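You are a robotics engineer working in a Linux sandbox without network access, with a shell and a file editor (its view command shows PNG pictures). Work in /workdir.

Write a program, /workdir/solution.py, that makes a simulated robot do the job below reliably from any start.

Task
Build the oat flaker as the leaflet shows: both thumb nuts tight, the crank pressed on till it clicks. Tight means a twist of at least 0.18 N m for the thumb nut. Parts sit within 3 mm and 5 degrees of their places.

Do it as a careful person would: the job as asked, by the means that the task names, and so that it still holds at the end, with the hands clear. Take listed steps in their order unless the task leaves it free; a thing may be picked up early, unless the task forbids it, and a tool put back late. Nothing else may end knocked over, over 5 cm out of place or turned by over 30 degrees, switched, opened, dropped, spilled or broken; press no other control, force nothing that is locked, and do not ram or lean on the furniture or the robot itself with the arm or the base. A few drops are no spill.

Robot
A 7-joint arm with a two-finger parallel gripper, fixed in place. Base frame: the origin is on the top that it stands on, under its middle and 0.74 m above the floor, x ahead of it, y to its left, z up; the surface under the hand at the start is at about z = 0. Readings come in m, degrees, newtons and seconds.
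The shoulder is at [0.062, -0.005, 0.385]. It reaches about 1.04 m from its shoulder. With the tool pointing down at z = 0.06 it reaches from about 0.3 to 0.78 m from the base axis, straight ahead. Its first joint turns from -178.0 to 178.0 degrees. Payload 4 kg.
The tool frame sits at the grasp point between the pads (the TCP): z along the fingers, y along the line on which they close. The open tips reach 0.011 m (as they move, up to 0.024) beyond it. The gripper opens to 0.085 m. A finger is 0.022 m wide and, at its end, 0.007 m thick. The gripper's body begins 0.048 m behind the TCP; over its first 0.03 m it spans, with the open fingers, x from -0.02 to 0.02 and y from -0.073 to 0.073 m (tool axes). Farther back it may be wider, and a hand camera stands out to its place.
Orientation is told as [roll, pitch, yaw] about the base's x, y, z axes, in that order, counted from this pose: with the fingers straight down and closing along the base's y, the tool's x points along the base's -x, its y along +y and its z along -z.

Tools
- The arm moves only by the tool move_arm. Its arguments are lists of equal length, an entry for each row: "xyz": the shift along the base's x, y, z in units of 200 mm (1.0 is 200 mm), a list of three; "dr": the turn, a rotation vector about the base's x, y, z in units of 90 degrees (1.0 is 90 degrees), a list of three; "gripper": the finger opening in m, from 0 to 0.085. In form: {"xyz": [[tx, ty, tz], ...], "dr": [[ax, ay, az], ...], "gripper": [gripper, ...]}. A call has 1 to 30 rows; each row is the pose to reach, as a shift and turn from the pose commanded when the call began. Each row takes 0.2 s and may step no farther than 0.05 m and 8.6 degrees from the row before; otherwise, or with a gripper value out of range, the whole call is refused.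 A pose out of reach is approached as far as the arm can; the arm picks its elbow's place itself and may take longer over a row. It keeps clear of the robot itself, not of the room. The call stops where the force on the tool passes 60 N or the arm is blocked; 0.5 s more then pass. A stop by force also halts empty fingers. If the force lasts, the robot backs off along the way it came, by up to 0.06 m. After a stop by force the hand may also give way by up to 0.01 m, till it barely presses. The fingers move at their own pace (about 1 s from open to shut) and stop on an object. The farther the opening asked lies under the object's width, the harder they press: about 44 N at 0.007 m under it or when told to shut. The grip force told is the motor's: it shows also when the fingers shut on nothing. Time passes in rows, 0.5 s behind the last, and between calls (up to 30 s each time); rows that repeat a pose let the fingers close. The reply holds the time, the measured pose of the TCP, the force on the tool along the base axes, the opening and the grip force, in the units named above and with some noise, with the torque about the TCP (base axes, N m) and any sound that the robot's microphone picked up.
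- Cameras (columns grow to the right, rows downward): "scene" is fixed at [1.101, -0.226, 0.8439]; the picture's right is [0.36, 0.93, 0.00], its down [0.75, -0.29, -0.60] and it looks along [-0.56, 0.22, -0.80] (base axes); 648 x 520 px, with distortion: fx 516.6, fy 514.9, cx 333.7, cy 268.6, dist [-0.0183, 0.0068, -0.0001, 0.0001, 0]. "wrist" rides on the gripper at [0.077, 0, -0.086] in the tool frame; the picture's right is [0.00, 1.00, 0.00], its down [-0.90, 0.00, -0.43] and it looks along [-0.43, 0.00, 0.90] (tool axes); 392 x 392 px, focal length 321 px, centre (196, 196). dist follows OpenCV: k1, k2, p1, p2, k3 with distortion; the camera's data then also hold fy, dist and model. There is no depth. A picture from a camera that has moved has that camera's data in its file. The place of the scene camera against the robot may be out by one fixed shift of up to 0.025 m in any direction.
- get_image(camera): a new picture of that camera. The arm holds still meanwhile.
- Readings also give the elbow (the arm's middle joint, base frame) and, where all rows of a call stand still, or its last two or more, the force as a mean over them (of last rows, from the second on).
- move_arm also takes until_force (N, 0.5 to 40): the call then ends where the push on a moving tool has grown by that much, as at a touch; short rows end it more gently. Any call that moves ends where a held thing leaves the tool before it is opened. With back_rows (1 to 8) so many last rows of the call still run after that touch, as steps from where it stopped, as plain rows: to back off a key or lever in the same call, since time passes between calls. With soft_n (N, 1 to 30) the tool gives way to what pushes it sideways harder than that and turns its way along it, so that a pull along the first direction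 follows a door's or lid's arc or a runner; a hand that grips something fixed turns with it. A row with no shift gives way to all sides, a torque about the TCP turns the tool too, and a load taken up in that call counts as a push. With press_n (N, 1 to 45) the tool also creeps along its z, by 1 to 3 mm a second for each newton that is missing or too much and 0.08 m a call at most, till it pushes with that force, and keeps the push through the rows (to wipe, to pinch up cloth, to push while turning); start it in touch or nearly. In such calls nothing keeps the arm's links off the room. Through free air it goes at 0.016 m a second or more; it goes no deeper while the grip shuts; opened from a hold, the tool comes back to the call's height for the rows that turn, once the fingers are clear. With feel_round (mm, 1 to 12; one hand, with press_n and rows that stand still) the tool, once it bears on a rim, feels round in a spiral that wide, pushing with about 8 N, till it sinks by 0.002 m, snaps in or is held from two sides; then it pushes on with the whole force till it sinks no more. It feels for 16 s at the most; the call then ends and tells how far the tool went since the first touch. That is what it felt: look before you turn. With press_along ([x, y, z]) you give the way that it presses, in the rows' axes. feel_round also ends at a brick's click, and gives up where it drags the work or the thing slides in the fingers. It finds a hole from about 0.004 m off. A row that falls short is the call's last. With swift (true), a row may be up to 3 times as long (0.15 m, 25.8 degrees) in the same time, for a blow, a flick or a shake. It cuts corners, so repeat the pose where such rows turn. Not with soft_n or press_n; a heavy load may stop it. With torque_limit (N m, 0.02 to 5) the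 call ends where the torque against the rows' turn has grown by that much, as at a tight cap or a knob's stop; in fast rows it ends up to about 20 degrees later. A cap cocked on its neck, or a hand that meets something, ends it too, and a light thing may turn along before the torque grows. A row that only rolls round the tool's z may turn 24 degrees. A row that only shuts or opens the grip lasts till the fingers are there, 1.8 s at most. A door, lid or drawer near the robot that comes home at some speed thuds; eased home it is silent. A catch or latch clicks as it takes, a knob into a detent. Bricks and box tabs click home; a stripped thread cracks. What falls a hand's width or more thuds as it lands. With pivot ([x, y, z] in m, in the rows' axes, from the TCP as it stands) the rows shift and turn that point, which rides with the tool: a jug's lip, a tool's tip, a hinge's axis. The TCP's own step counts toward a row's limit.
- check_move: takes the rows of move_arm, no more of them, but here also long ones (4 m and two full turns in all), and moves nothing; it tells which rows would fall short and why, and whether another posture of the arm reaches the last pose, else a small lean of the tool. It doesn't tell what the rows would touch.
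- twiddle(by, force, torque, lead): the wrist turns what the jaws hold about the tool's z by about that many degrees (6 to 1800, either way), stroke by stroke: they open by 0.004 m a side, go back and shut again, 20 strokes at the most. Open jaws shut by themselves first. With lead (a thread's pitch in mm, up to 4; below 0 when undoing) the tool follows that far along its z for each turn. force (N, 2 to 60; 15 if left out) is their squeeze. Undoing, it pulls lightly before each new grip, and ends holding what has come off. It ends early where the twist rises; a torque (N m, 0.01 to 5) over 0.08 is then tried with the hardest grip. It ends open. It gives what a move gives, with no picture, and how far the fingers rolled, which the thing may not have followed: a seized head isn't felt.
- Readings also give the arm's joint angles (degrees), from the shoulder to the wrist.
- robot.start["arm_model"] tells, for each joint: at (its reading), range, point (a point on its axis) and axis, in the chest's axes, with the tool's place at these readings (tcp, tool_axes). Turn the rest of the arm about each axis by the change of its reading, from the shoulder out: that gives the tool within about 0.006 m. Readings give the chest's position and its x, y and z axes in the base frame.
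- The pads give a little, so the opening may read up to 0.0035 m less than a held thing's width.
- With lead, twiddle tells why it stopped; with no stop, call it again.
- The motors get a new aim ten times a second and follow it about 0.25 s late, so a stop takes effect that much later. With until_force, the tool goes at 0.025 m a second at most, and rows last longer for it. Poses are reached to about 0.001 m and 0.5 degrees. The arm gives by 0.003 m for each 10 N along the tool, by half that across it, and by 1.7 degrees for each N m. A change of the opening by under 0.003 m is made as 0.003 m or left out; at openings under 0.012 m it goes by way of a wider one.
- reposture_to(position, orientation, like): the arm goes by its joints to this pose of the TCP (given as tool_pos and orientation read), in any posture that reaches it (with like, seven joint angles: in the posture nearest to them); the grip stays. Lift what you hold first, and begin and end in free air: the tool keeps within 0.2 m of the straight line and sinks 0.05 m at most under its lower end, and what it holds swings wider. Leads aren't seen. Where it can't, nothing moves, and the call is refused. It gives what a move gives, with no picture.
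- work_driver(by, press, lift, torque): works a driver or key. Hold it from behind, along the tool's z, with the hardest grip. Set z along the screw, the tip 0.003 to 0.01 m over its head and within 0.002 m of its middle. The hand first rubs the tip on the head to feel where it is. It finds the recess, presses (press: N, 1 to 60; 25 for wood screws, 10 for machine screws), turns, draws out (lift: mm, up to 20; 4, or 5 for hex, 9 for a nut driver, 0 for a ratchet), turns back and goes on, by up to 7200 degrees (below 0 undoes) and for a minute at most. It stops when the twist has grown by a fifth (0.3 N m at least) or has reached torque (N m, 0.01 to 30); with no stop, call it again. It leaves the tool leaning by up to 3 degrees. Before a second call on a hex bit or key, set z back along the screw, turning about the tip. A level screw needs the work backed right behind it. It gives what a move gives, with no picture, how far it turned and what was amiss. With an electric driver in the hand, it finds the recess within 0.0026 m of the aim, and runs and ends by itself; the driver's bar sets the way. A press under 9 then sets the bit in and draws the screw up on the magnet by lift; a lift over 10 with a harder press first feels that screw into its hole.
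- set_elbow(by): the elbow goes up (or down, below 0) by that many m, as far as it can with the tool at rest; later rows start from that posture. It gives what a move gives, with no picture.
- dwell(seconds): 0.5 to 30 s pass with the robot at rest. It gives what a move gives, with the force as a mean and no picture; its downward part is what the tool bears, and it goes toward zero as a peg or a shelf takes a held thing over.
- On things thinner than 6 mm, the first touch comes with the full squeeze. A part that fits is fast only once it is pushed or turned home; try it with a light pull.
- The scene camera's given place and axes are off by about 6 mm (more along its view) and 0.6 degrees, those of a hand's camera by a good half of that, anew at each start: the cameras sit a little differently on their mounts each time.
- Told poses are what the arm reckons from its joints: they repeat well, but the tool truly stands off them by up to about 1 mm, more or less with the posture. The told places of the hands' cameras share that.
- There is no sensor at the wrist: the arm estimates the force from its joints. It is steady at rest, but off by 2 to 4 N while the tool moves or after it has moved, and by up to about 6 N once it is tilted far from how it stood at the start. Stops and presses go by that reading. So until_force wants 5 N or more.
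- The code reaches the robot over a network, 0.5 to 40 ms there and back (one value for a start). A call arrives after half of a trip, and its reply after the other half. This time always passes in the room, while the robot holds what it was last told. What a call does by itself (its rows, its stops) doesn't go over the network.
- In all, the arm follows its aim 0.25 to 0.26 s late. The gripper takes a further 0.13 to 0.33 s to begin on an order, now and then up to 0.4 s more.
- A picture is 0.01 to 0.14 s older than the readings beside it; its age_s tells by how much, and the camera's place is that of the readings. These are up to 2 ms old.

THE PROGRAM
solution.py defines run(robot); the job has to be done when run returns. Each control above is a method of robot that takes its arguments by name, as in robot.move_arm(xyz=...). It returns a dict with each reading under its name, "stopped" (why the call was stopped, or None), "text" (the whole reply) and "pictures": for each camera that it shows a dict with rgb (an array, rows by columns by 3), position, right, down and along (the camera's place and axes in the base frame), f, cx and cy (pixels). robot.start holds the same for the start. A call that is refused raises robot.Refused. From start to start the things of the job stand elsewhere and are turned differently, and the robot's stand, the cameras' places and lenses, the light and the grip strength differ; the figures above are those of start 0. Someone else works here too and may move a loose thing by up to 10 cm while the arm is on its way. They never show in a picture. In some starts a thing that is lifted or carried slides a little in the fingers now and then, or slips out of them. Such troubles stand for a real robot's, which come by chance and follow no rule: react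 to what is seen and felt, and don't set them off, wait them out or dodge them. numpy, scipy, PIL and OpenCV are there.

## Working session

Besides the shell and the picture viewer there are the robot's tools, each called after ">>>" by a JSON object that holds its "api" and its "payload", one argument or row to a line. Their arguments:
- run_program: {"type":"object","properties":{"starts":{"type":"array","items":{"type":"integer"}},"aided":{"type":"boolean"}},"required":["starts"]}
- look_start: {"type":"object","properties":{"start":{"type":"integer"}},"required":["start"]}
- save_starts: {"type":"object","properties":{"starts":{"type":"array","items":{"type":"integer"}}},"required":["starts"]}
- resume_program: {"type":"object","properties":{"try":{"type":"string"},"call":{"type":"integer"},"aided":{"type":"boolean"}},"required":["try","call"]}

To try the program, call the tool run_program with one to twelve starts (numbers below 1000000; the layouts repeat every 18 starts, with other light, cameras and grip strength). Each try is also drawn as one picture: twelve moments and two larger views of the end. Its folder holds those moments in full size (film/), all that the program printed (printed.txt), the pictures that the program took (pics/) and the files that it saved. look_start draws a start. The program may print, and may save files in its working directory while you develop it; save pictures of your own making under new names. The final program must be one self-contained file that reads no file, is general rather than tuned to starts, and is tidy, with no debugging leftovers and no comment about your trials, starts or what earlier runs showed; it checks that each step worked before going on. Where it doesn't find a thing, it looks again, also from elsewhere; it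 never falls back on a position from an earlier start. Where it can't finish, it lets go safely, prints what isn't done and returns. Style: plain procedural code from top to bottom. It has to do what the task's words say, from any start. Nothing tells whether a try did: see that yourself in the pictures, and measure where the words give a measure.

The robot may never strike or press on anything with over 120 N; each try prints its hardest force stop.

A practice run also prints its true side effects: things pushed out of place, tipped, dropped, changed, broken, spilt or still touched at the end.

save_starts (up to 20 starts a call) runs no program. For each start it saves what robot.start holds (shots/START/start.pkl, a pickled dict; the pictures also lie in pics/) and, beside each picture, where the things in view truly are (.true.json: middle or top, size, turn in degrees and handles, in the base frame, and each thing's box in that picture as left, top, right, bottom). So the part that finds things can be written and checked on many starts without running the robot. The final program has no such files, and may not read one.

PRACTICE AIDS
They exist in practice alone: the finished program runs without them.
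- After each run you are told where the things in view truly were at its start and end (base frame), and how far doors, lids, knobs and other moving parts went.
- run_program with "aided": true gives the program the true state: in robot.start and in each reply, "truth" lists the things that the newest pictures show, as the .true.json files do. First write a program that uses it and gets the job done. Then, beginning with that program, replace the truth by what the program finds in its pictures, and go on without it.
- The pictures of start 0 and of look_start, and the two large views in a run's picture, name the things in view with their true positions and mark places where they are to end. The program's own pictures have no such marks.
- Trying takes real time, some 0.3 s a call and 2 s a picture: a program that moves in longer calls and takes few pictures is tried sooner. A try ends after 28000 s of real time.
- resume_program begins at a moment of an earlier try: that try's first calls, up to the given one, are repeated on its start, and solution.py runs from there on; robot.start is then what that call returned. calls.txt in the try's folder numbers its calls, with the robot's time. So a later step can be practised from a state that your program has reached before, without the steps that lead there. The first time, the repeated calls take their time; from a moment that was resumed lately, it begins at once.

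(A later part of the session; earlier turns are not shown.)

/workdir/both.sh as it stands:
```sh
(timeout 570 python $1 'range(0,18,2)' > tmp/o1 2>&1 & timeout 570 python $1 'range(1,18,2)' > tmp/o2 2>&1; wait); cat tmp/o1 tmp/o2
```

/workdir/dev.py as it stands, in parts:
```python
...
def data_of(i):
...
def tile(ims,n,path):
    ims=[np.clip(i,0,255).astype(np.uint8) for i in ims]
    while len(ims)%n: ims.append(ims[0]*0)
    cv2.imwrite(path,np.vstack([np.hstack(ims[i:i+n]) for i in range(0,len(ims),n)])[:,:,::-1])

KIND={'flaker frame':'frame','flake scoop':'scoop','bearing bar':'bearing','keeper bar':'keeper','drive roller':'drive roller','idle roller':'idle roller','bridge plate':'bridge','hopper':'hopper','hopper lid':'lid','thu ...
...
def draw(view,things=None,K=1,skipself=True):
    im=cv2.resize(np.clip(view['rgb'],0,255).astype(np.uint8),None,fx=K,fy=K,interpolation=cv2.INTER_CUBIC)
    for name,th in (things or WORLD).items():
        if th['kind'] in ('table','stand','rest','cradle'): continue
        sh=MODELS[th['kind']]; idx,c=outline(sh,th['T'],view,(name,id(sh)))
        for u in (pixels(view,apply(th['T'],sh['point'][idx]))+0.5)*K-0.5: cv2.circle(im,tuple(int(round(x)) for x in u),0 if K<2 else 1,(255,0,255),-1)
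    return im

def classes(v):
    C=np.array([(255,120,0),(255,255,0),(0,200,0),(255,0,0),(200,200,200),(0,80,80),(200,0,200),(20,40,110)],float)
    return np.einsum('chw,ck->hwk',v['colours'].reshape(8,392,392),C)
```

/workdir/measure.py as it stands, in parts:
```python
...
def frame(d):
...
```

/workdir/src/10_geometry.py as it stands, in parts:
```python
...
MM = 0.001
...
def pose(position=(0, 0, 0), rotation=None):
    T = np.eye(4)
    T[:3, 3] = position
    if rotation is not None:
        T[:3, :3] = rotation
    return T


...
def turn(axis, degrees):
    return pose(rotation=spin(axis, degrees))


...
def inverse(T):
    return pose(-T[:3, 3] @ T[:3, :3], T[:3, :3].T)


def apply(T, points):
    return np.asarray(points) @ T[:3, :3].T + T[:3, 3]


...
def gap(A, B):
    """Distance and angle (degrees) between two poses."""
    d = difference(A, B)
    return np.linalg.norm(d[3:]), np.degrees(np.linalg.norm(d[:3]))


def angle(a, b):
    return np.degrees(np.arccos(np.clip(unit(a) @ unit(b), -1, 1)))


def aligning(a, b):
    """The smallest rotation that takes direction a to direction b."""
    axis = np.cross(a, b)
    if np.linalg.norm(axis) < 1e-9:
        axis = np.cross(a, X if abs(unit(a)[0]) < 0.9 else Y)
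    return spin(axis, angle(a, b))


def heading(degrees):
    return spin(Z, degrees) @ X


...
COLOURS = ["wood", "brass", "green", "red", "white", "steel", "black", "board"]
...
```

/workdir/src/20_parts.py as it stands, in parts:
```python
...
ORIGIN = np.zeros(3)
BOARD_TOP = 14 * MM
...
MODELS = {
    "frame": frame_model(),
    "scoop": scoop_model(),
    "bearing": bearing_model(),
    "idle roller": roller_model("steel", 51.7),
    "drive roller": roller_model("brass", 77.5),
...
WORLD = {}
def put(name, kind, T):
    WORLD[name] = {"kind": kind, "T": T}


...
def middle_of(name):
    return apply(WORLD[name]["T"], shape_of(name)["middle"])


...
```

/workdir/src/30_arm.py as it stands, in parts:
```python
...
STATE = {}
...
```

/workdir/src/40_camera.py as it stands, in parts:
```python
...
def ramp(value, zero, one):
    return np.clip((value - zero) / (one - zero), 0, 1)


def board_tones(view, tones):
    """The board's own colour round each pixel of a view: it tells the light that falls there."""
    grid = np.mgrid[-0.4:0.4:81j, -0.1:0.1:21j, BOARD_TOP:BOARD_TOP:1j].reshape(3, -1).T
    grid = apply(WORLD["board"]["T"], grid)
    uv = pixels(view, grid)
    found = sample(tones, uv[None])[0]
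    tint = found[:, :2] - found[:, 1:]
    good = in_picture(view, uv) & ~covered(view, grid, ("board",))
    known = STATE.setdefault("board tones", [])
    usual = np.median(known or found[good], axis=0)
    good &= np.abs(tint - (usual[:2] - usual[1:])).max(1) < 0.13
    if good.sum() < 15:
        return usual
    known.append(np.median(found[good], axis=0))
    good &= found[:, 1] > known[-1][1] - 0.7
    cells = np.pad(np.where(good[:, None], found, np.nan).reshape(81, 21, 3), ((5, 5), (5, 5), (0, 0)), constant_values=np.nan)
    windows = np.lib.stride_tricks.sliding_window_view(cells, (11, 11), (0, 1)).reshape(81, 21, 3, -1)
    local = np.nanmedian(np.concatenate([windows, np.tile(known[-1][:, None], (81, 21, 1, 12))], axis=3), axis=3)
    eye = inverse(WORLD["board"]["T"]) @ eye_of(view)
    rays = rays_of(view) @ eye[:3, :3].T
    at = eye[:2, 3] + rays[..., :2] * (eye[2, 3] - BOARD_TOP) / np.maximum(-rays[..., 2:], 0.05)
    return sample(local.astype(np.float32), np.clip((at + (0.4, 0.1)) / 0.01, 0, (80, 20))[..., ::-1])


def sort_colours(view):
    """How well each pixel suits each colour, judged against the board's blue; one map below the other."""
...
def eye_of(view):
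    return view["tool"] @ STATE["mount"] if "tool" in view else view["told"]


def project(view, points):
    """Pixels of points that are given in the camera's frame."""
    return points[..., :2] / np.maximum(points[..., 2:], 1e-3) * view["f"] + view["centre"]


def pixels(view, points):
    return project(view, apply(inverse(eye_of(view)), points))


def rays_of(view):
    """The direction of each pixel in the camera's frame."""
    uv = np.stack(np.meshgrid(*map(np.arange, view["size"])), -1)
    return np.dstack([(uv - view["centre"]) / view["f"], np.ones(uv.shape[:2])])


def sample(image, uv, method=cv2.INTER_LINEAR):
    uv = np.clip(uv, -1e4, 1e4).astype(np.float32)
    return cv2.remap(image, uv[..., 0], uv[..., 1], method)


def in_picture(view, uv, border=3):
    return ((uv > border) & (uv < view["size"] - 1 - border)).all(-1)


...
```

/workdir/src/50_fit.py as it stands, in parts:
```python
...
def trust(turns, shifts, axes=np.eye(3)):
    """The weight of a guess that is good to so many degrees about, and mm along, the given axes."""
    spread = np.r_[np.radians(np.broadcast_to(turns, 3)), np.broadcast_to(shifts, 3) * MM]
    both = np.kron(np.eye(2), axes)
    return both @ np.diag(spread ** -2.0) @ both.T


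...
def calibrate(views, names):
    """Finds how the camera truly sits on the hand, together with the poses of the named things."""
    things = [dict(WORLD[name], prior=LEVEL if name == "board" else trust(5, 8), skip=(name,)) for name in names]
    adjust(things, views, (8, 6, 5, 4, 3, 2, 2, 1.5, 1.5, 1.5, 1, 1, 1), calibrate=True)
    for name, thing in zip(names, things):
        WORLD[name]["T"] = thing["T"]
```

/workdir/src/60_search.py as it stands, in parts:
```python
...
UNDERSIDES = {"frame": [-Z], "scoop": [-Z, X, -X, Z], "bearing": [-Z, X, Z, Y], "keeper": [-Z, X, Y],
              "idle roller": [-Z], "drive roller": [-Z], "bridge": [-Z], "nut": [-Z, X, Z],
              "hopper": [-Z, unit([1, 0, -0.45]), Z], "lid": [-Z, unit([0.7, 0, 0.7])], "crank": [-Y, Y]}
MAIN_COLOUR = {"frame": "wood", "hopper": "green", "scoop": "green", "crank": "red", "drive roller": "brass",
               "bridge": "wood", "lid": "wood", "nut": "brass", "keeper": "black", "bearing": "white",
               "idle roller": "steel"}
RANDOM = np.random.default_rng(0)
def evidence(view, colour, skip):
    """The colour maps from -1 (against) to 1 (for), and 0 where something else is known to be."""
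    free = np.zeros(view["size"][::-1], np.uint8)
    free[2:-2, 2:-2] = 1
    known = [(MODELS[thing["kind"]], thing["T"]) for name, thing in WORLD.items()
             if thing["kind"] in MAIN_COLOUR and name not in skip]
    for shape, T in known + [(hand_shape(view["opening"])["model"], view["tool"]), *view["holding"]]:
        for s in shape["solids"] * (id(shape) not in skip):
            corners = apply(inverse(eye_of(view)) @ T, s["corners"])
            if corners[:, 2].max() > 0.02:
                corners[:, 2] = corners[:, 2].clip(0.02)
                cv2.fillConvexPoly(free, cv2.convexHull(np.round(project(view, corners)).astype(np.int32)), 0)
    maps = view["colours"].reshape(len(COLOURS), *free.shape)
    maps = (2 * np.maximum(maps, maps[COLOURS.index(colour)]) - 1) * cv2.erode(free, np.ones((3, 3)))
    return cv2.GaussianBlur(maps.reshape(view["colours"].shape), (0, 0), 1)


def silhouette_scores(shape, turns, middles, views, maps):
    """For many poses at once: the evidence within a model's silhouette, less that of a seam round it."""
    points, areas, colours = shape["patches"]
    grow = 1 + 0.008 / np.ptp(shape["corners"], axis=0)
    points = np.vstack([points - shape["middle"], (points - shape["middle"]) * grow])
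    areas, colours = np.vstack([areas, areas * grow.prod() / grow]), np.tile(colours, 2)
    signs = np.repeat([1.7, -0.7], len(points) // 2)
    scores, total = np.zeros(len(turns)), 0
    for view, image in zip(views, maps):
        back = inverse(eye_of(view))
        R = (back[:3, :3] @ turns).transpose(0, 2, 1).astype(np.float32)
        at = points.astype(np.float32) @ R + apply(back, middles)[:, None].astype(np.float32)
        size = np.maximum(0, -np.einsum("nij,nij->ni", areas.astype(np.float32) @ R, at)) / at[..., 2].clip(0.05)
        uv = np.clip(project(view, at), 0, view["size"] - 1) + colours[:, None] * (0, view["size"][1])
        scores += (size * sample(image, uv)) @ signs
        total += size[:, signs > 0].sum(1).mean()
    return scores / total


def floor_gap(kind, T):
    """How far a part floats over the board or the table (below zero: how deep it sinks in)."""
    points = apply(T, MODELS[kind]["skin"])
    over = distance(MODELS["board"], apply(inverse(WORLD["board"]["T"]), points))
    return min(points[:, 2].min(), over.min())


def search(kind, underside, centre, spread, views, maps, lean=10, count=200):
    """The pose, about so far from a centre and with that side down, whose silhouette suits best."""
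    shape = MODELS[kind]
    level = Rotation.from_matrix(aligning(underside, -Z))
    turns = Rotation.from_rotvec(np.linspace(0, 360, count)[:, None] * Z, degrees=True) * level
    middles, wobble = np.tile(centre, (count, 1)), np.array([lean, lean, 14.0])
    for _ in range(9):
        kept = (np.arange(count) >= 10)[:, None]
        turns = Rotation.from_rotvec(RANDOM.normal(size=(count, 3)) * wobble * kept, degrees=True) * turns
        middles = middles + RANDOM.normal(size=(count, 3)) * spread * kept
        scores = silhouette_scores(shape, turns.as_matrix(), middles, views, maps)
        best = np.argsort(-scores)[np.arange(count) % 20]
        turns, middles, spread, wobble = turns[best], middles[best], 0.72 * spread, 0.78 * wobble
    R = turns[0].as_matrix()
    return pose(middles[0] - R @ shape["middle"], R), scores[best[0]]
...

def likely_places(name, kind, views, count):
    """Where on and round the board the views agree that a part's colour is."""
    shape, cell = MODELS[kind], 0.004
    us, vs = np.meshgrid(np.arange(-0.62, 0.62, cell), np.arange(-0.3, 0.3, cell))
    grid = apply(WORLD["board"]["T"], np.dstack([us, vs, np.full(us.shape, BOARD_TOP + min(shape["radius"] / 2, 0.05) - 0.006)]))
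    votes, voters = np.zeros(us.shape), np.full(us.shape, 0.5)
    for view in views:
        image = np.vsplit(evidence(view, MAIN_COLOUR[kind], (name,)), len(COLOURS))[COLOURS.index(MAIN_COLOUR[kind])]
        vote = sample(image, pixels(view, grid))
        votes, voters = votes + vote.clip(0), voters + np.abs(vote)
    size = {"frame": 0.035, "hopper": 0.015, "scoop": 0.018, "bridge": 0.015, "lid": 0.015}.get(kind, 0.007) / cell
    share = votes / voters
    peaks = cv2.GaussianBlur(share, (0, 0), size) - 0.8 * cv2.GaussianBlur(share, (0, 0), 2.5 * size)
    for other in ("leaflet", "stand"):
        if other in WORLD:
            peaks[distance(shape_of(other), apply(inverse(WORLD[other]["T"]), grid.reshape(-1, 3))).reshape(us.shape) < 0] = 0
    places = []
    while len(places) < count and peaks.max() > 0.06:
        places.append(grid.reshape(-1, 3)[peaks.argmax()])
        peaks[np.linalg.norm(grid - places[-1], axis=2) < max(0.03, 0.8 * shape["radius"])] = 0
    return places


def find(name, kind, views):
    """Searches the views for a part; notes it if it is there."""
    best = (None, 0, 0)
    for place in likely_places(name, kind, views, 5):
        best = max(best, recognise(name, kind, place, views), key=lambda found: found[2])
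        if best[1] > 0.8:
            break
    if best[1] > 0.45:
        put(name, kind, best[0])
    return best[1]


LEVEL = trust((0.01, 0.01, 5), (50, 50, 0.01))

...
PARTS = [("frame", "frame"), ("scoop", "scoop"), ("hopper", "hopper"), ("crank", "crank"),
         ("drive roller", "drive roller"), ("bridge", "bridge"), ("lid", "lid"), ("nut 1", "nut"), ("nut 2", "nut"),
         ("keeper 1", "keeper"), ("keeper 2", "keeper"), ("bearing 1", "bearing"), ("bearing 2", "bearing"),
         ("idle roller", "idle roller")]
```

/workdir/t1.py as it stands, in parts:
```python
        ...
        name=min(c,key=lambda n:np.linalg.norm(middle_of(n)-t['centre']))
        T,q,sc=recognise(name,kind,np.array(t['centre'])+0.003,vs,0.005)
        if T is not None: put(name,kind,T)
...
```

```bash
cd /workdir && cat > t2.py <<'E'
exec(open('dev.py').read())
ims=[]
def crop(v,name,K=2,r=80):
    u=pixels(v,middle_of(name)); im=draw(v,{name:WORLD[name]},K); cl=cv2.resize(classes(v),None,fx=K,fy=K)
    out=[]
    for a in (im,cl): 
        a=cv2.copyMakeBorder(a.astype(np.uint8),400,400,400,400,cv2.BORDER_CONSTANT); x,y=(np.clip(u,-50,440)*K+400).astype(int); out.append(a[y-r*K:y+r*K,x-r*K:x+r*K])
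    return out
def load(i):
    d=data_of(i); m,W=pickle.load(open(f'tmp/w{i}.pkl','rb')); STATE['mount']=m; WORLD.update(W)
    for v in d['survey']+d['frame']+[v for _,vs in d['close'] for v in vs]: sort_colours(v)
    return d
if __name__=='__main__':
  for i,kind in ((6,'nut'),(5,'nut'),(16,'nut'),(17,'lid'),(8,'idle roller'),(0,'keeper')):
    d=load(i)
    t,vs=[c for c in d['close'] if KIND[c[0]['name']]==kind][0]
    name=min([n for n,k in PARTS if k==kind and n in WORLD],key=lambda n:np.linalg.norm(middle_of(n)-t['centre']))
    ims+=crop(vs[0],name)+crop(vs[-1],name)[:1]
  for i in (7,11):
    d=load(i); ims+=[cv2.resize(a,(320,320)) for a in (draw(d['frame'][0]),classes(d['frame'][0]),draw(d['frame'][2]))]
  tile(ims,6,'tmp/a.png')
E
python t2.py
```

```text
(no output)
```

View /workdir/tmp/a.png

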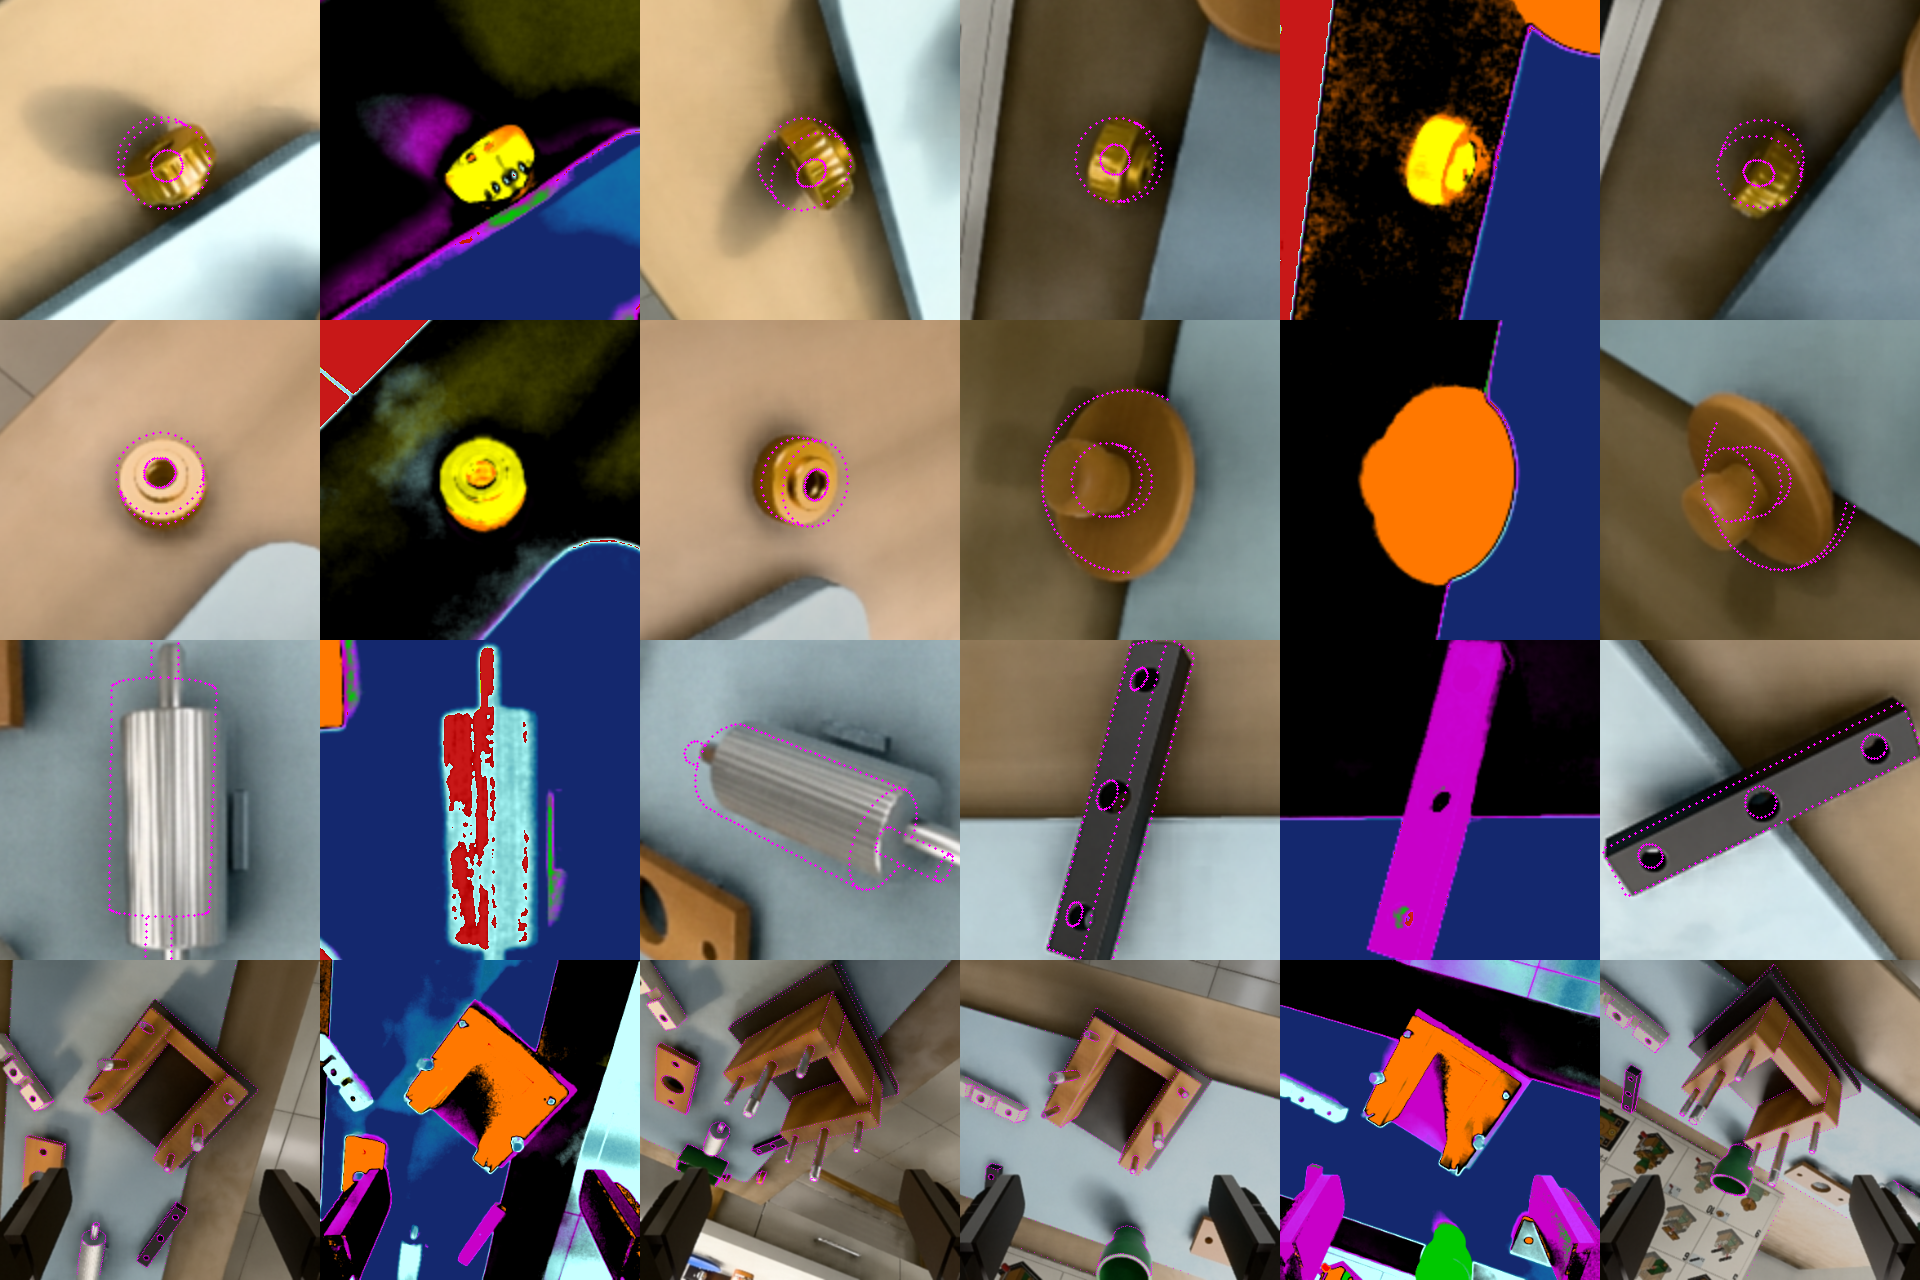

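```bash
cd /workdir && sed -i "s/return np.einsum('chw,ck->hwk',v\['colours'\].reshape(8,392,392),C)/return np.einsum('chw,ck->hwk',v['colours'].reshape(8,392,392),C).clip(0,255)/" dev.py && python - <<'E'
s=open('src/60_search.py').read()
a=s.index('def silhouette_scores('); b=s.index('def likely_places')
s=s[:a]+'''def silhouette_scores(shape, turns, middles, views, maps):
    """For many poses: how far the evidence is for a model within its silhouette and against it just outside."""
    points, areas, colours = shape["patches"]
    grow = 1 + 0.008 / np.ptp(shape["corners"], axis=0)
    points = np.float32(np.vstack([points - shape["middle"], (points - shape["middle"]) * grow]))
    areas, colours = np.float32(np.vstack([areas, areas * grow.prod() / grow])), np.tile(colours, 2)
    signs, shares = [np.repeat(pair, len(points) // 2) for pair in ((1.7, -0.7), (0.3, 0.7))]
    scores, totals = np.zeros((2, len(turns)))
    for view, image in zip(views, maps):
        back = inverse(eye_of(view))
        R = np.float32((back[:3, :3] @ turns).transpose(0, 2, 1))
        at = points @ R + np.float32(apply(back, middles))[:, None]
        size = np.maximum(0, -np.einsum("nij,nij->ni", areas @ R, at)) / at[..., 2].clip(0.05)
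        uv = np.clip(project(view, at), 0, view["size"] - 1) + colours[:, None] * (0, view["size"][1])
        said = sample(image, uv)
        scores += (size * said) @ signs
        totals += (size * (0.15 + 0.85 * np.abs(said))) @ shares
    return scores / (totals + 1e-9)


def floor_gaps(shape, turns, middles):
    """For many poses: how far a part is above the board, or above the table where the board isn't."""
    points = np.vstack([shape["patches"][0], shape["corners"][::1 + len(shape["corners"]) // 100]]) - shape["middle"]
    points = apply(inverse(WORLD["board"]["T"]), points @ turns.transpose(0, 2, 1) + middles[:, None])
    inside = -np.linalg.norm(np.maximum(np.abs(points[..., :2]) - (0.41, 0.1), 0), axis=-1) + 0.02
    return (points[..., 2] - BOARD_TOP * ramp(inside, 0.5 * MM, 3 * MM)).min(1)


def search(kind, underside, centre, spread, views, maps, lean, lift, count=200):
    """The pose near a centre whose silhouette suits best, with that side down and leaning about so much.

    The part is kept `lift` above the floor, or at any height if that is None."""
    shape = MODELS[kind]
    level = Rotation.from_matrix(aligning(underside, -Z))
    turns = Rotation.from_rotvec(np.linspace(0, 360, count)[:, None] * Z, degrees=True) * level
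    middles, wobble = np.tile(centre, (count, 1)), np.array([lean, lean, 14.0])
    for step in range(12 if lean else 8):
        changed = ((np.arange(count) >= 10) | (step == 0))[:, None]
        turns = Rotation.from_rotvec(RANDOM.normal(size=(count, 3)) * wobble * changed, degrees=True) * turns
        middles = middles + RANDOM.normal(size=(count, 3)) * spread * changed
        if lift is not None:
            middles[:, 2] += lift - floor_gaps(shape, turns.as_matrix(), middles)
        scores = silhouette_scores(shape, turns.as_matrix(), middles, views, maps)
        best = np.argsort(-scores)[np.arange(count) % 20]
        turns, middles, spread, wobble = turns[best], middles[best], (0.77 if lean else 0.68) * spread, 0.8 * wobble
    R = turns[0].as_matrix()
    return pose(middles[0] - R @ shape["middle"], R), scores[best[0]]


def views_of(point, views):
    """The last few of the views that have the point in them."""
    return [view for view in views if in_picture(view, pixels(view, point), 0)][-5:]


def twins(kind, T):
    """A pose, and those that give nearly the same silhouette."""
    middle = pose(MODELS[kind]["middle"])
    changes = {"frame": [turn(Z, a) for a in (90, 180, 270)], "drive roller": [turn(Z, 180)], "scoop": [turn(Z, 180)],
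               "bearing": [middle @ turn(Y, 180) @ inverse(middle)], "nut": [middle @ turn(Y, 180) @ inverse(middle)]}
    return [T] + [T @ change for change in changes.get(kind, ())]


def judge(name, kind, T, views, maps, flat):
    """Fits a guess and rates it by its edges and its silhouette; likely ways of lying count more."""
    shape = MODELS[kind]
    prior = trust((0.2, 0.2, 10), (10, 10, 0.3)) if flat else trust(8, 6)
    T, edges = fit(kind, T, views, (name,), prior)
    turns, middles = T[None, :3, :3], apply(T, shape["middle"])[None]
    quality = (edges + silhouette_scores(shape, turns, middles, views, maps)[0]) / 2
    usual = angle(T[:3, :3] @ UNDERSIDES[kind][0], -Z) < 45 or (kind == "keeper" and T[2, 2] < -0.7)
    sunk = ramp(floor_gaps(shape, turns, middles)[0], -2 * MM, -6 * MM)
    return {"T": T, "quality": quality, "score": quality + 0.03 * flat + 0.03 * usual - 0.1 * sunk}


NOTHING = {"T": None, "quality": 0, "score": 0}


def recognise(name, kind, centre, views, spread=0.01, anywhere=False):
    """Tries each way that a part may lie near a point, and gives the best."""
    views = views_of(centre, views)
    if len(views) < 2:
        return NOTHING
    maps = [evidence(view, MAIN_COLOUR[kind], (name,)) for view in views]
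    lifts = (8 * MM, 0) if kind == "bridge" else (0,)
    ways = [(side, 0, lift) for side in UNDERSIDES[kind] for lift in lifts]
    from_edge = np.abs(np.abs(apply(inverse(WORLD["board"]["T"]), centre)[:2]) - (0.43, 0.12)).min()
    if anywhere or kind == "frame" or from_edge < MODELS[kind]["radius"] + 2 * spread:
        ways += [(side, 2 if kind == "frame" else 14, None if anywhere else 0) for side in UNDERSIDES[kind]]
    found = [search(kind, side, centre, spread, views, maps, lean, lift) for side, lean, lift in ways]
    enough = max(0.15, max(score for _, score in found) - 0.15)
    judged = [judge(name, kind, twin, views, maps, not lean and kind != "frame" and np.abs(side).max() == 1)
              for (T, score), (side, lean, _) in zip(found, ways) if score > enough for twin in twins(kind, T)]
    return max(judged + [NOTHING], key=lambda result: result["score"])


'''+s[b:]
a=s.index('def find('); b=s.index('LEVEL =')
s=s[:a]+'''def find(name, kind, views):
    """Searches the views for a part; notes it if it is there."""
    best = NOTHING
    for place in likely_places(name, kind, views, 6):
        best = max(best, recognise(name, kind, place, views), key=lambda result: result["score"])
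        if best["quality"] > 0.78:
            break
    if best["quality"] > 0.45:
        put(name, kind, best["T"])
    return best["quality"]


'''+s[b:]
open('src/60_search.py','w').write(s)
s=open('t1.py').read()
s=s.replace("T,q,sc=recognise(name,kind,np.array(t['centre'])+0.003,vs,0.005)","r=recognise(name,kind,np.array(t['centre'])+0.003,vs,0.005); T,q=r['T'],r['quality']")
open('t1.py','w').write(s)
E
bash both.sh t1.py
```

```text
0 9s 36s [-0.  -0.   0.   0.3 -0.2  0. ]  board 0mm leaflet 3mm
    fra0.86 sco0.87 hop0.98 cra0.86(**5mm 101/90**) dri0.89 bri0.88 lid0.93 nut0.93 nut0.92 kee0.93 kee0.97 bea0.91(**7mm 69/90**) bea0.80 idl0.82
    close: bea0.50(**35mm 126/90**) kee0.83(**2mm 36/15**) idl0.77 hop1.06 nut0.94 cra0.73
2 10s 34s [-0.1 -0.  -0.   0.9 -0.9 -0.2]  board 1mm leaflet 3mm
    fra0.83 sco0.82 hop0.92 cra0.76 dri0.82 bri0.80 lid0.90 nut0.75 nut0.67 kee0.90 kee0.92 bea0.87 bea0.82 idl0.73
    close: idl0.69 cra0.71
4 9s 38s [ 0.  -0.   0.  -0.1  0.  -0. ]  board 0mm leaflet 7mm
    fra0.81 sco0.87 hop0.94 cra0.71 dri0.83 bri0.84 lid0.88 nut0.88 nut0.78 kee0.91 kee0.93 bea0.94 bea0.93 idl0.77
    close: idl0.83 cra0.74
6 9s 35s [-0.1 -0.1  0.   0.  -1.1 -0.2]  board 1mm leaflet 8mm
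    fra0.84 sco0.88 hop0.95 cra0.66 dri0.82 bri0.88 lid0.91 nut0.86 nut0.90(**4mm 102/90**) kee0.86 kee1.02 bea0.81 bea0.94 idl0.83
    close: kee0.81(**2mm 26/16**) idl0.57 nut0.85 cra0.77
8 9s 33s [ 0.1  0.   0.  -0.1  0.3 -0. ]  board 1mm leaflet 7mm
    fra0.86 sco0.85 hop0.95 cra0.68 dri0.83 bri0.86 lid0.83 nut0.86 nut0.91 kee0.93 kee1.00 bea0.94 bea0.97(**1mm 180/0**) idl0.78
    close: idl0.64 lid0.87 cra0.72
10 12s 47s [-0.1 -0.   0.  -0.  -0.6  0. ]  board 2mm leaflet 3mm
    fra0.81 sco0.85 hop0.94 cra0.74 dri0.85 bri0.84 lid0.92 nut0.86 nut0.82(**4mm 107/90**) kee0.92 kee0.90 bea0.83 bea0.78 idl0.76
    close: idl0.86 nut0.85(**2mm 113/90**) cra0.71
12 11s 38s [-0.   0.  -0.   0.5 -0.4 -0.3]  board 0mm
    fra0.88 sco0.89 hop0.95 cra0.80 dri0.83 bri0.87 lid0.90 nut0.87 nut0.79(**7mm 43/0**) kee0.98 kee0.99 bea0.82(**54mm 70/90**) bea0.97(**54mm 111/90**) idl0.85
    close: bea0.76(**22mm 103/90**) idl0.83 cra0.64
14 10s 40s [ 0.1 -0.   0.   0.1  0.5  0.1]  board 1mm leaflet 3mm
    fra0.77 sco0.83 hop0.96 cra0.69(**5mm 81/90**) dri0.86 bri0.85 lid0.91 nut0.79 **nut 2 MISSING 0.00** kee0.88 kee0.78 bea0.81 bea0.88 idl0.78
    close: kee0.71 idl0.80 cra0.76
16 11s 40s [-0.1 -0.1  0.   0.7 -0.8 -0.1]  board 1mm leaflet 3mm
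    fra0.83 sco0.85 hop1.04 cra0.68(**5mm 88/90**) dri0.86 bri0.84 lid0.94 nut0.83 nut0.52(**2mm 31/180**) kee0.97 kee0.94 bea0.89 bea0.83 idl0.80
    close: idl0.75 nut0.85 cra0.73
1 9s 41s [ 0.   0.   0.  -0.   0.2 -0.1]  board 1mm leaflet 10mm
    fra0.77 sco0.88 hop0.93 cra0.70 dri0.88 bri0.86 lid0.94 nut0.90 nut0.84 kee0.96 kee0.98 bea0.93 bea0.91 idl0.83
    close: bea0.88 idl0.83 cra0.74
3 8s 34s [-0.  -0.  -0.   0.2 -0.2 -0. ]  board 2mm leaflet 3mm
    fra0.83 sco0.94 hop1.01 cra0.75(**5mm 74/90**) dri0.89 bri0.87 lid0.94 nut0.86 nut1.00(**3mm 80/90**) kee1.01 kee1.01 bea0.80(**4mm 69/90**) bea0.88 idl0.63
    close: bea0.91 idl0.22(**7mm 0/90**) nut0.77(**6mm 99/90**) cra0.81
5 10s 37s [ 0.  -0.   0.  -0.2  0.  -0.2]  board 1mm leaflet 1mm
    fra0.85 sco0.85 hop0.96 cra0.78(**8mm 97/90**) dri0.84 bri0.88 lid0.92 nut0.84 nut0.83 kee0.82(**1mm 59/16**) kee0.85(**3mm 81/90**) bea0.88 bea0.91 idl0.79
    close: kee0.97 bea0.86 kee0.82 idl0.83 nut0.90 cra0.77
7 14s 46s [ 0.   0.   0.  -0.3 -0.1  0.1]  board 2mm leaflet 4mm
    fra0.77 sco0.84 hop0.94 cra0.76 dri0.86 bri0.88 lid0.90 nut0.84 nut0.91(**4mm 73/90**) kee0.96 kee0.96 bea0.83 bea0.79 idl0.80
    close: idl0.78 nut0.96 cra0.77
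9 11s 58s [-0.  -0.   0.  -0.5 -0.2 -0. ]  board 1mm leaflet 2mm
    fra0.86 sco0.78 hop0.83 cra0.71(**6mm 77/90**) dri0.78 bri0.82 lid0.79 nut0.74 nut0.67 kee0.87 kee0.86 bea0.80 bea0.88 idl0.74
    close: idl0.76 lid0.80 cra0.72
11 12s 45s [-0.  -0.  -0.   0.4 -0.5 -0.1]  board 1mm leaflet 7mm
    fra0.78 sco0.88 hop0.96 cra0.72 dri0.86 bri0.55(**368mm 66/0**) lid0.87(**2mm 40/30**) nut0.81 nut0.78(**4mm 70/90**) kee0.95 kee0.82 bea0.79 bea0.88 idl0.80
    close: idl0.70 lid0.91 nut0.94 cra0.72
13 10s 36s [-0.   0.   0.  -0.3 -0.3  0.1]  board 2mm leaflet 6mm
    fra0.85 sco0.91 hop1.03 cra0.79 dri0.85 bri0.84 lid0.90 nut0.88 nut0.83(**2mm 97/90**) kee0.98 kee0.92(**3mm 17/0**) bea0.90 bea0.87 idl0.79
    close: idl0.82 nut0.88 nut0.92 cra0.70
15 10s 35s [-0.1  0.  -0.  -0.5 -0.6 -0.1]  board 1mm leaflet 1mm
    fra0.82 sco0.85 hop0.94 cra0.71 dri0.86 bri0.86 lid0.91 nut0.87 nut0.82 kee0.96 kee0.99 bea0.94 bea0.86 idl0.78
    close: idl0.76 cra0.67
17 10s 39s [-0.  -0.  -0.   0.4 -0.5 -0.2]  board 0mm
    fra0.81 sco0.88 hop0.93 cra0.81 dri0.88 bri0.85 lid0.85 nut0.83 nut0.61 kee1.00 kee0.87 bea0.87 bea0.85 idl0.79
    close: idl0.76 lid0.84 cra0.76
```

```bash
cd /workdir && python - <<'E'
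s=open('src/60_search.py').read()
s=s.replace('''def floor_gaps(shape, turns, middles):
    """For many poses: how far a part is above the board, or above the table where the board isn't."""
    points = np.vstack([shape["patches"][0], shape["corners"][::1 + len(shape["corners"]) // 100]]) - shape["middle"]
    points = apply(inverse(WORLD["board"]["T"]), points @ turns.transpose(0, 2, 1) + middles[:, None])
    inside = -np.linalg.norm(np.maximum(np.abs(points[..., :2]) - (0.41, 0.1), 0), axis=-1) + 0.02
    return (points[..., 2] - BOARD_TOP * ramp(inside, 0.5 * MM, 3 * MM)).min(1)
''','''def floor_gaps(shape, turns, middles, count=150):
    """For many poses: how far a part is above the board, or above the table where the board isn't."""
    points = np.vstack([p[::1 + len(p) // count] for p in (shape["point"], shape["corners"])]) - shape["middle"]
    points = apply(inverse(WORLD["board"]["T"]), points @ turns.transpose(0, 2, 1) + middles[:, None])
    inside = 0.02 - np.linalg.norm(np.maximum(np.abs(points[..., :2]) - (0.41, 0.1), 0), axis=-1)
    return (points[..., 2] - BOARD_TOP * ramp(inside, 0, 2 * MM)).min(1)


def settled(shape, T):
    """The pose that a part would sink into from this one, by tilting alone."""
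    R, middle, step = T[:3, :3], apply(T, shape["middle"]), 5
    axes = np.array([ORIGIN] + [heading(a) for a in range(0, 360, 15)])
    for _ in range(40):
        turns = Rotation.from_rotvec(axes * step, degrees=True).as_matrix() @ R
        gaps = floor_gaps(shape, turns, np.tile(middle, (len(axes), 1)), 600)
        R, step = turns[gaps.argmax()], step if gaps.max() > gaps[0] + 0.002 * MM else step / 2
        if step < 0.1:
            break
    return pose(middle - gaps.max() * Z - R @ shape["middle"], R)
''')
a=s.index('def judge('); b=s.index('NOTHING =')
s=s[:a]+'''def judge(name, kind, T, views, maps, prior, bonus):
    """Fits a guess and rates it by its edges and its silhouette; likely ways of lying count more."""
    shape = MODELS[kind]
    T, edges = fit(kind, T, views, (name,), prior)
    turns, middles = T[None, :3, :3], apply(T, shape["middle"])[None]
    quality = (edges + silhouette_scores(shape, turns, middles, views, maps)[0]) / 2
    usual = angle(T[:3, :3] @ UNDERSIDES[kind][0], -Z) < 45 or (kind == "keeper" and T[2, 2] < -0.7)
    sunk = ramp(floor_gaps(shape, turns, middles)[0], -2 * MM, -6 * MM)
    return {"T": T, "quality": quality, "score": quality + bonus + 0.04 * usual - 0.1 * sunk}


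'''+s[b:]
a=s.index('    judged = [judge('); b=s.index('    return max(judged')
s=s[:a]+'''    judged = []
    for (found, score), (side, lean, _) in zip(results, ways):
        for T in twins(kind, found) * (score > enough):
            if lean or kind == "frame" or np.abs(side).max() < 1:
                judged.append(judge(name, kind, T, views, maps, trust(8, 6), 0.1 * (kind == "frame")))
            else:
                judged.append(judge(name, kind, T, views, maps, trust((0.2, 0.2, 10), (10, 10, 0.3)), 0.1))
            if lean and kind != "frame":
                T = settled(MODELS[kind], judged[-1]["T"])
                if gap(T, judged[-1]["T"])[1] < 50:
                    judged.append(judge(name, kind, T, views, maps, trust((0.4, 0.4, 10), (10, 10, 0.4)), 0.08))
'''+s[b:]
s=s.replace('''    found = [search(kind, side, centre, spread, views, maps, lean, lift) for side, lean, lift in ways]
    enough = max(0.15, max(score for _, score in found) - 0.15)''','''    results = [search(kind, side, centre, spread, views, maps, lean, lift) for side, lean, lift in ways]
    enough = max(0.15, max(score for _, score in results) - 0.2)''')
s=s.replace("twins(kind, found) * (score > enough)","twins(kind, found) if score > enough else ()")
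s=s.replace('''    maps = (2 * np.maximum(maps, maps[COLOURS.index(colour)]) - 1)''','''    stands_out = 0.62 * view["on board"] * (1 - maps[COLOURS.index("board")])
    maps = (2 * np.maximum(maps, np.maximum(maps[COLOURS.index(colour)], stands_out)) - 1)''')
open('src/60_search.py','w').write(s)
s=open('src/40_camera.py').read()
s=s.replace('''def board_tones(view, tones):''','''def board_places(view):
    """Where on the board's plane each pixel's ray ends, in the board's own frame."""
    eye = inverse(WORLD["board"]["T"]) @ eye_of(view)
    uv = np.stack(np.meshgrid(*map(np.arange, view["size"])), -1)
    rays = np.dstack([(uv - view["centre"]) / view["f"], np.ones(uv.shape[:2])]) @ eye[:3, :3].T
    return eye[:2, 3] + rays[..., :2] * (eye[2, 3] - BOARD_TOP) / np.maximum(-rays[..., 2:], 0.05)


def board_tones(view, tones):''')
a=s.index('    eye = inverse(WORLD["board"]["T"]) @ eye_of(view)\n    rays = rays_of'); b=s.index('    return sample(local')
s=s[:a]+s[b:]
s=s.replace("np.clip((at + (0.4, 0.1))","np.clip((board_places(view) + (0.4, 0.1))")
a=s.index('def rays_of'); b=s.index('def sample(')
s=s[:a]+s[b:]
s+=''
s=s.replace('''.astype(np.float32)


def snap''','''.astype(np.float32)
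    view["on board"] = np.float32((np.abs(board_places(view)) < (0.422, 0.114)).all(-1))


def snap''')
open('src/40_camera.py','w').write(s)
E
bash both.sh t1.py | grep -B2 -A0 '\*\*' | sed 's/ [a-z]\{3\}[01]\.[0-9][0-9]\b\([^(]\|$\)/\1/g' 
```

```text
0 12s 47s [-0.  -0.   0.   0.4 -0.3  0. ]  board 0mm leaflet 3mm
    sco0.87 cra0.83 bri0.93 nut0.96 kee0.93 bea0.84 idl0.82
    close: bea0.53(**37mm 51/90**) idl0.78 nut0.95
--
12 9s 44s [-0.   0.  -0.   0.5 -0.4 -0.2]  board 0mm
    sco0.89 cra0.83 bri0.92 nut0.90 kee0.99 bea0.92 idl0.85
    close: bea0.71(**8mm 90/90**) cra0.69
14 10s 41s [ 0.1 -0.   0.   0.1  0.5  0.1]  board 1mm leaflet 3mm
    sco0.84 cra0.73 bri0.89 nut0.84 **nut 2 MISSING 0.28** kee0.78 bea0.89
    close: idl0.81
16 8s 45s [-0.1 -0.1  0.   0.7 -0.8 -0.2]  board 1mm leaflet 3mm
    sco0.85 cra0.74 bri0.89 nut0.90 **nut 2 MISSING 0.30** kee0.94 bea0.87
--
    close: idl0.84
3 11s 48s [-0.  -0.  -0.   0.2 -0.2 -0. ]  board 2mm leaflet 3mm
    sco0.93 cra0.51(**511mm 90/90**) bri0.92 nut0.94 nut0.95(**3mm 80/90**) kee1.01 bea0.85
    close: idl0.19(**7mm 0/90**) cra0.80
--
    close: lid0.77
11 11s 49s [-0.   0.  -0.   0.4 -0.4 -0.2]  board 2mm leaflet 7mm
    sco0.88 cra0.77 bri0.57 nut0.91 nut0.75(**5mm 90/90**) kee0.83 bea0.90
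```

```bash
cd /workdir
cat > t3.py <<'E'
exec(open('t2.py').read().split("if __name__")[0])
for i,kind in ((3,'idle roller'),(12,'bearing')):
    d=load(i)
    t,vs=[c for c in d['close'] if KIND[c[0]['name']]==kind][0]
    name=min([n for n,k in PARTS if k==kind and n in WORLD],key=lambda n:np.linalg.norm(middle_of(n)-t['centre']))
    ims+=crop(vs[0],name)+crop(vs[-1],name)[:1]
for i,p in ((14,(0.336,-0.25,0.021)),(16,(0.863,0.444,0.007)),(11,(0.619,-0.203,0.026)),(3,(0.35,0.721,0.024))):
    d=load(i); put('x','nut',pose(p)); vs=views_of(np.array(p),d['survey']); print(i,len(vs))
    ims+=crop(vs[0],'x')+crop(vs[-1],'x')[:1]
tile(ims,6,'tmp/a.png')
E
python t3.py
```

```text
14 3
16 4
11 5
3 2
```

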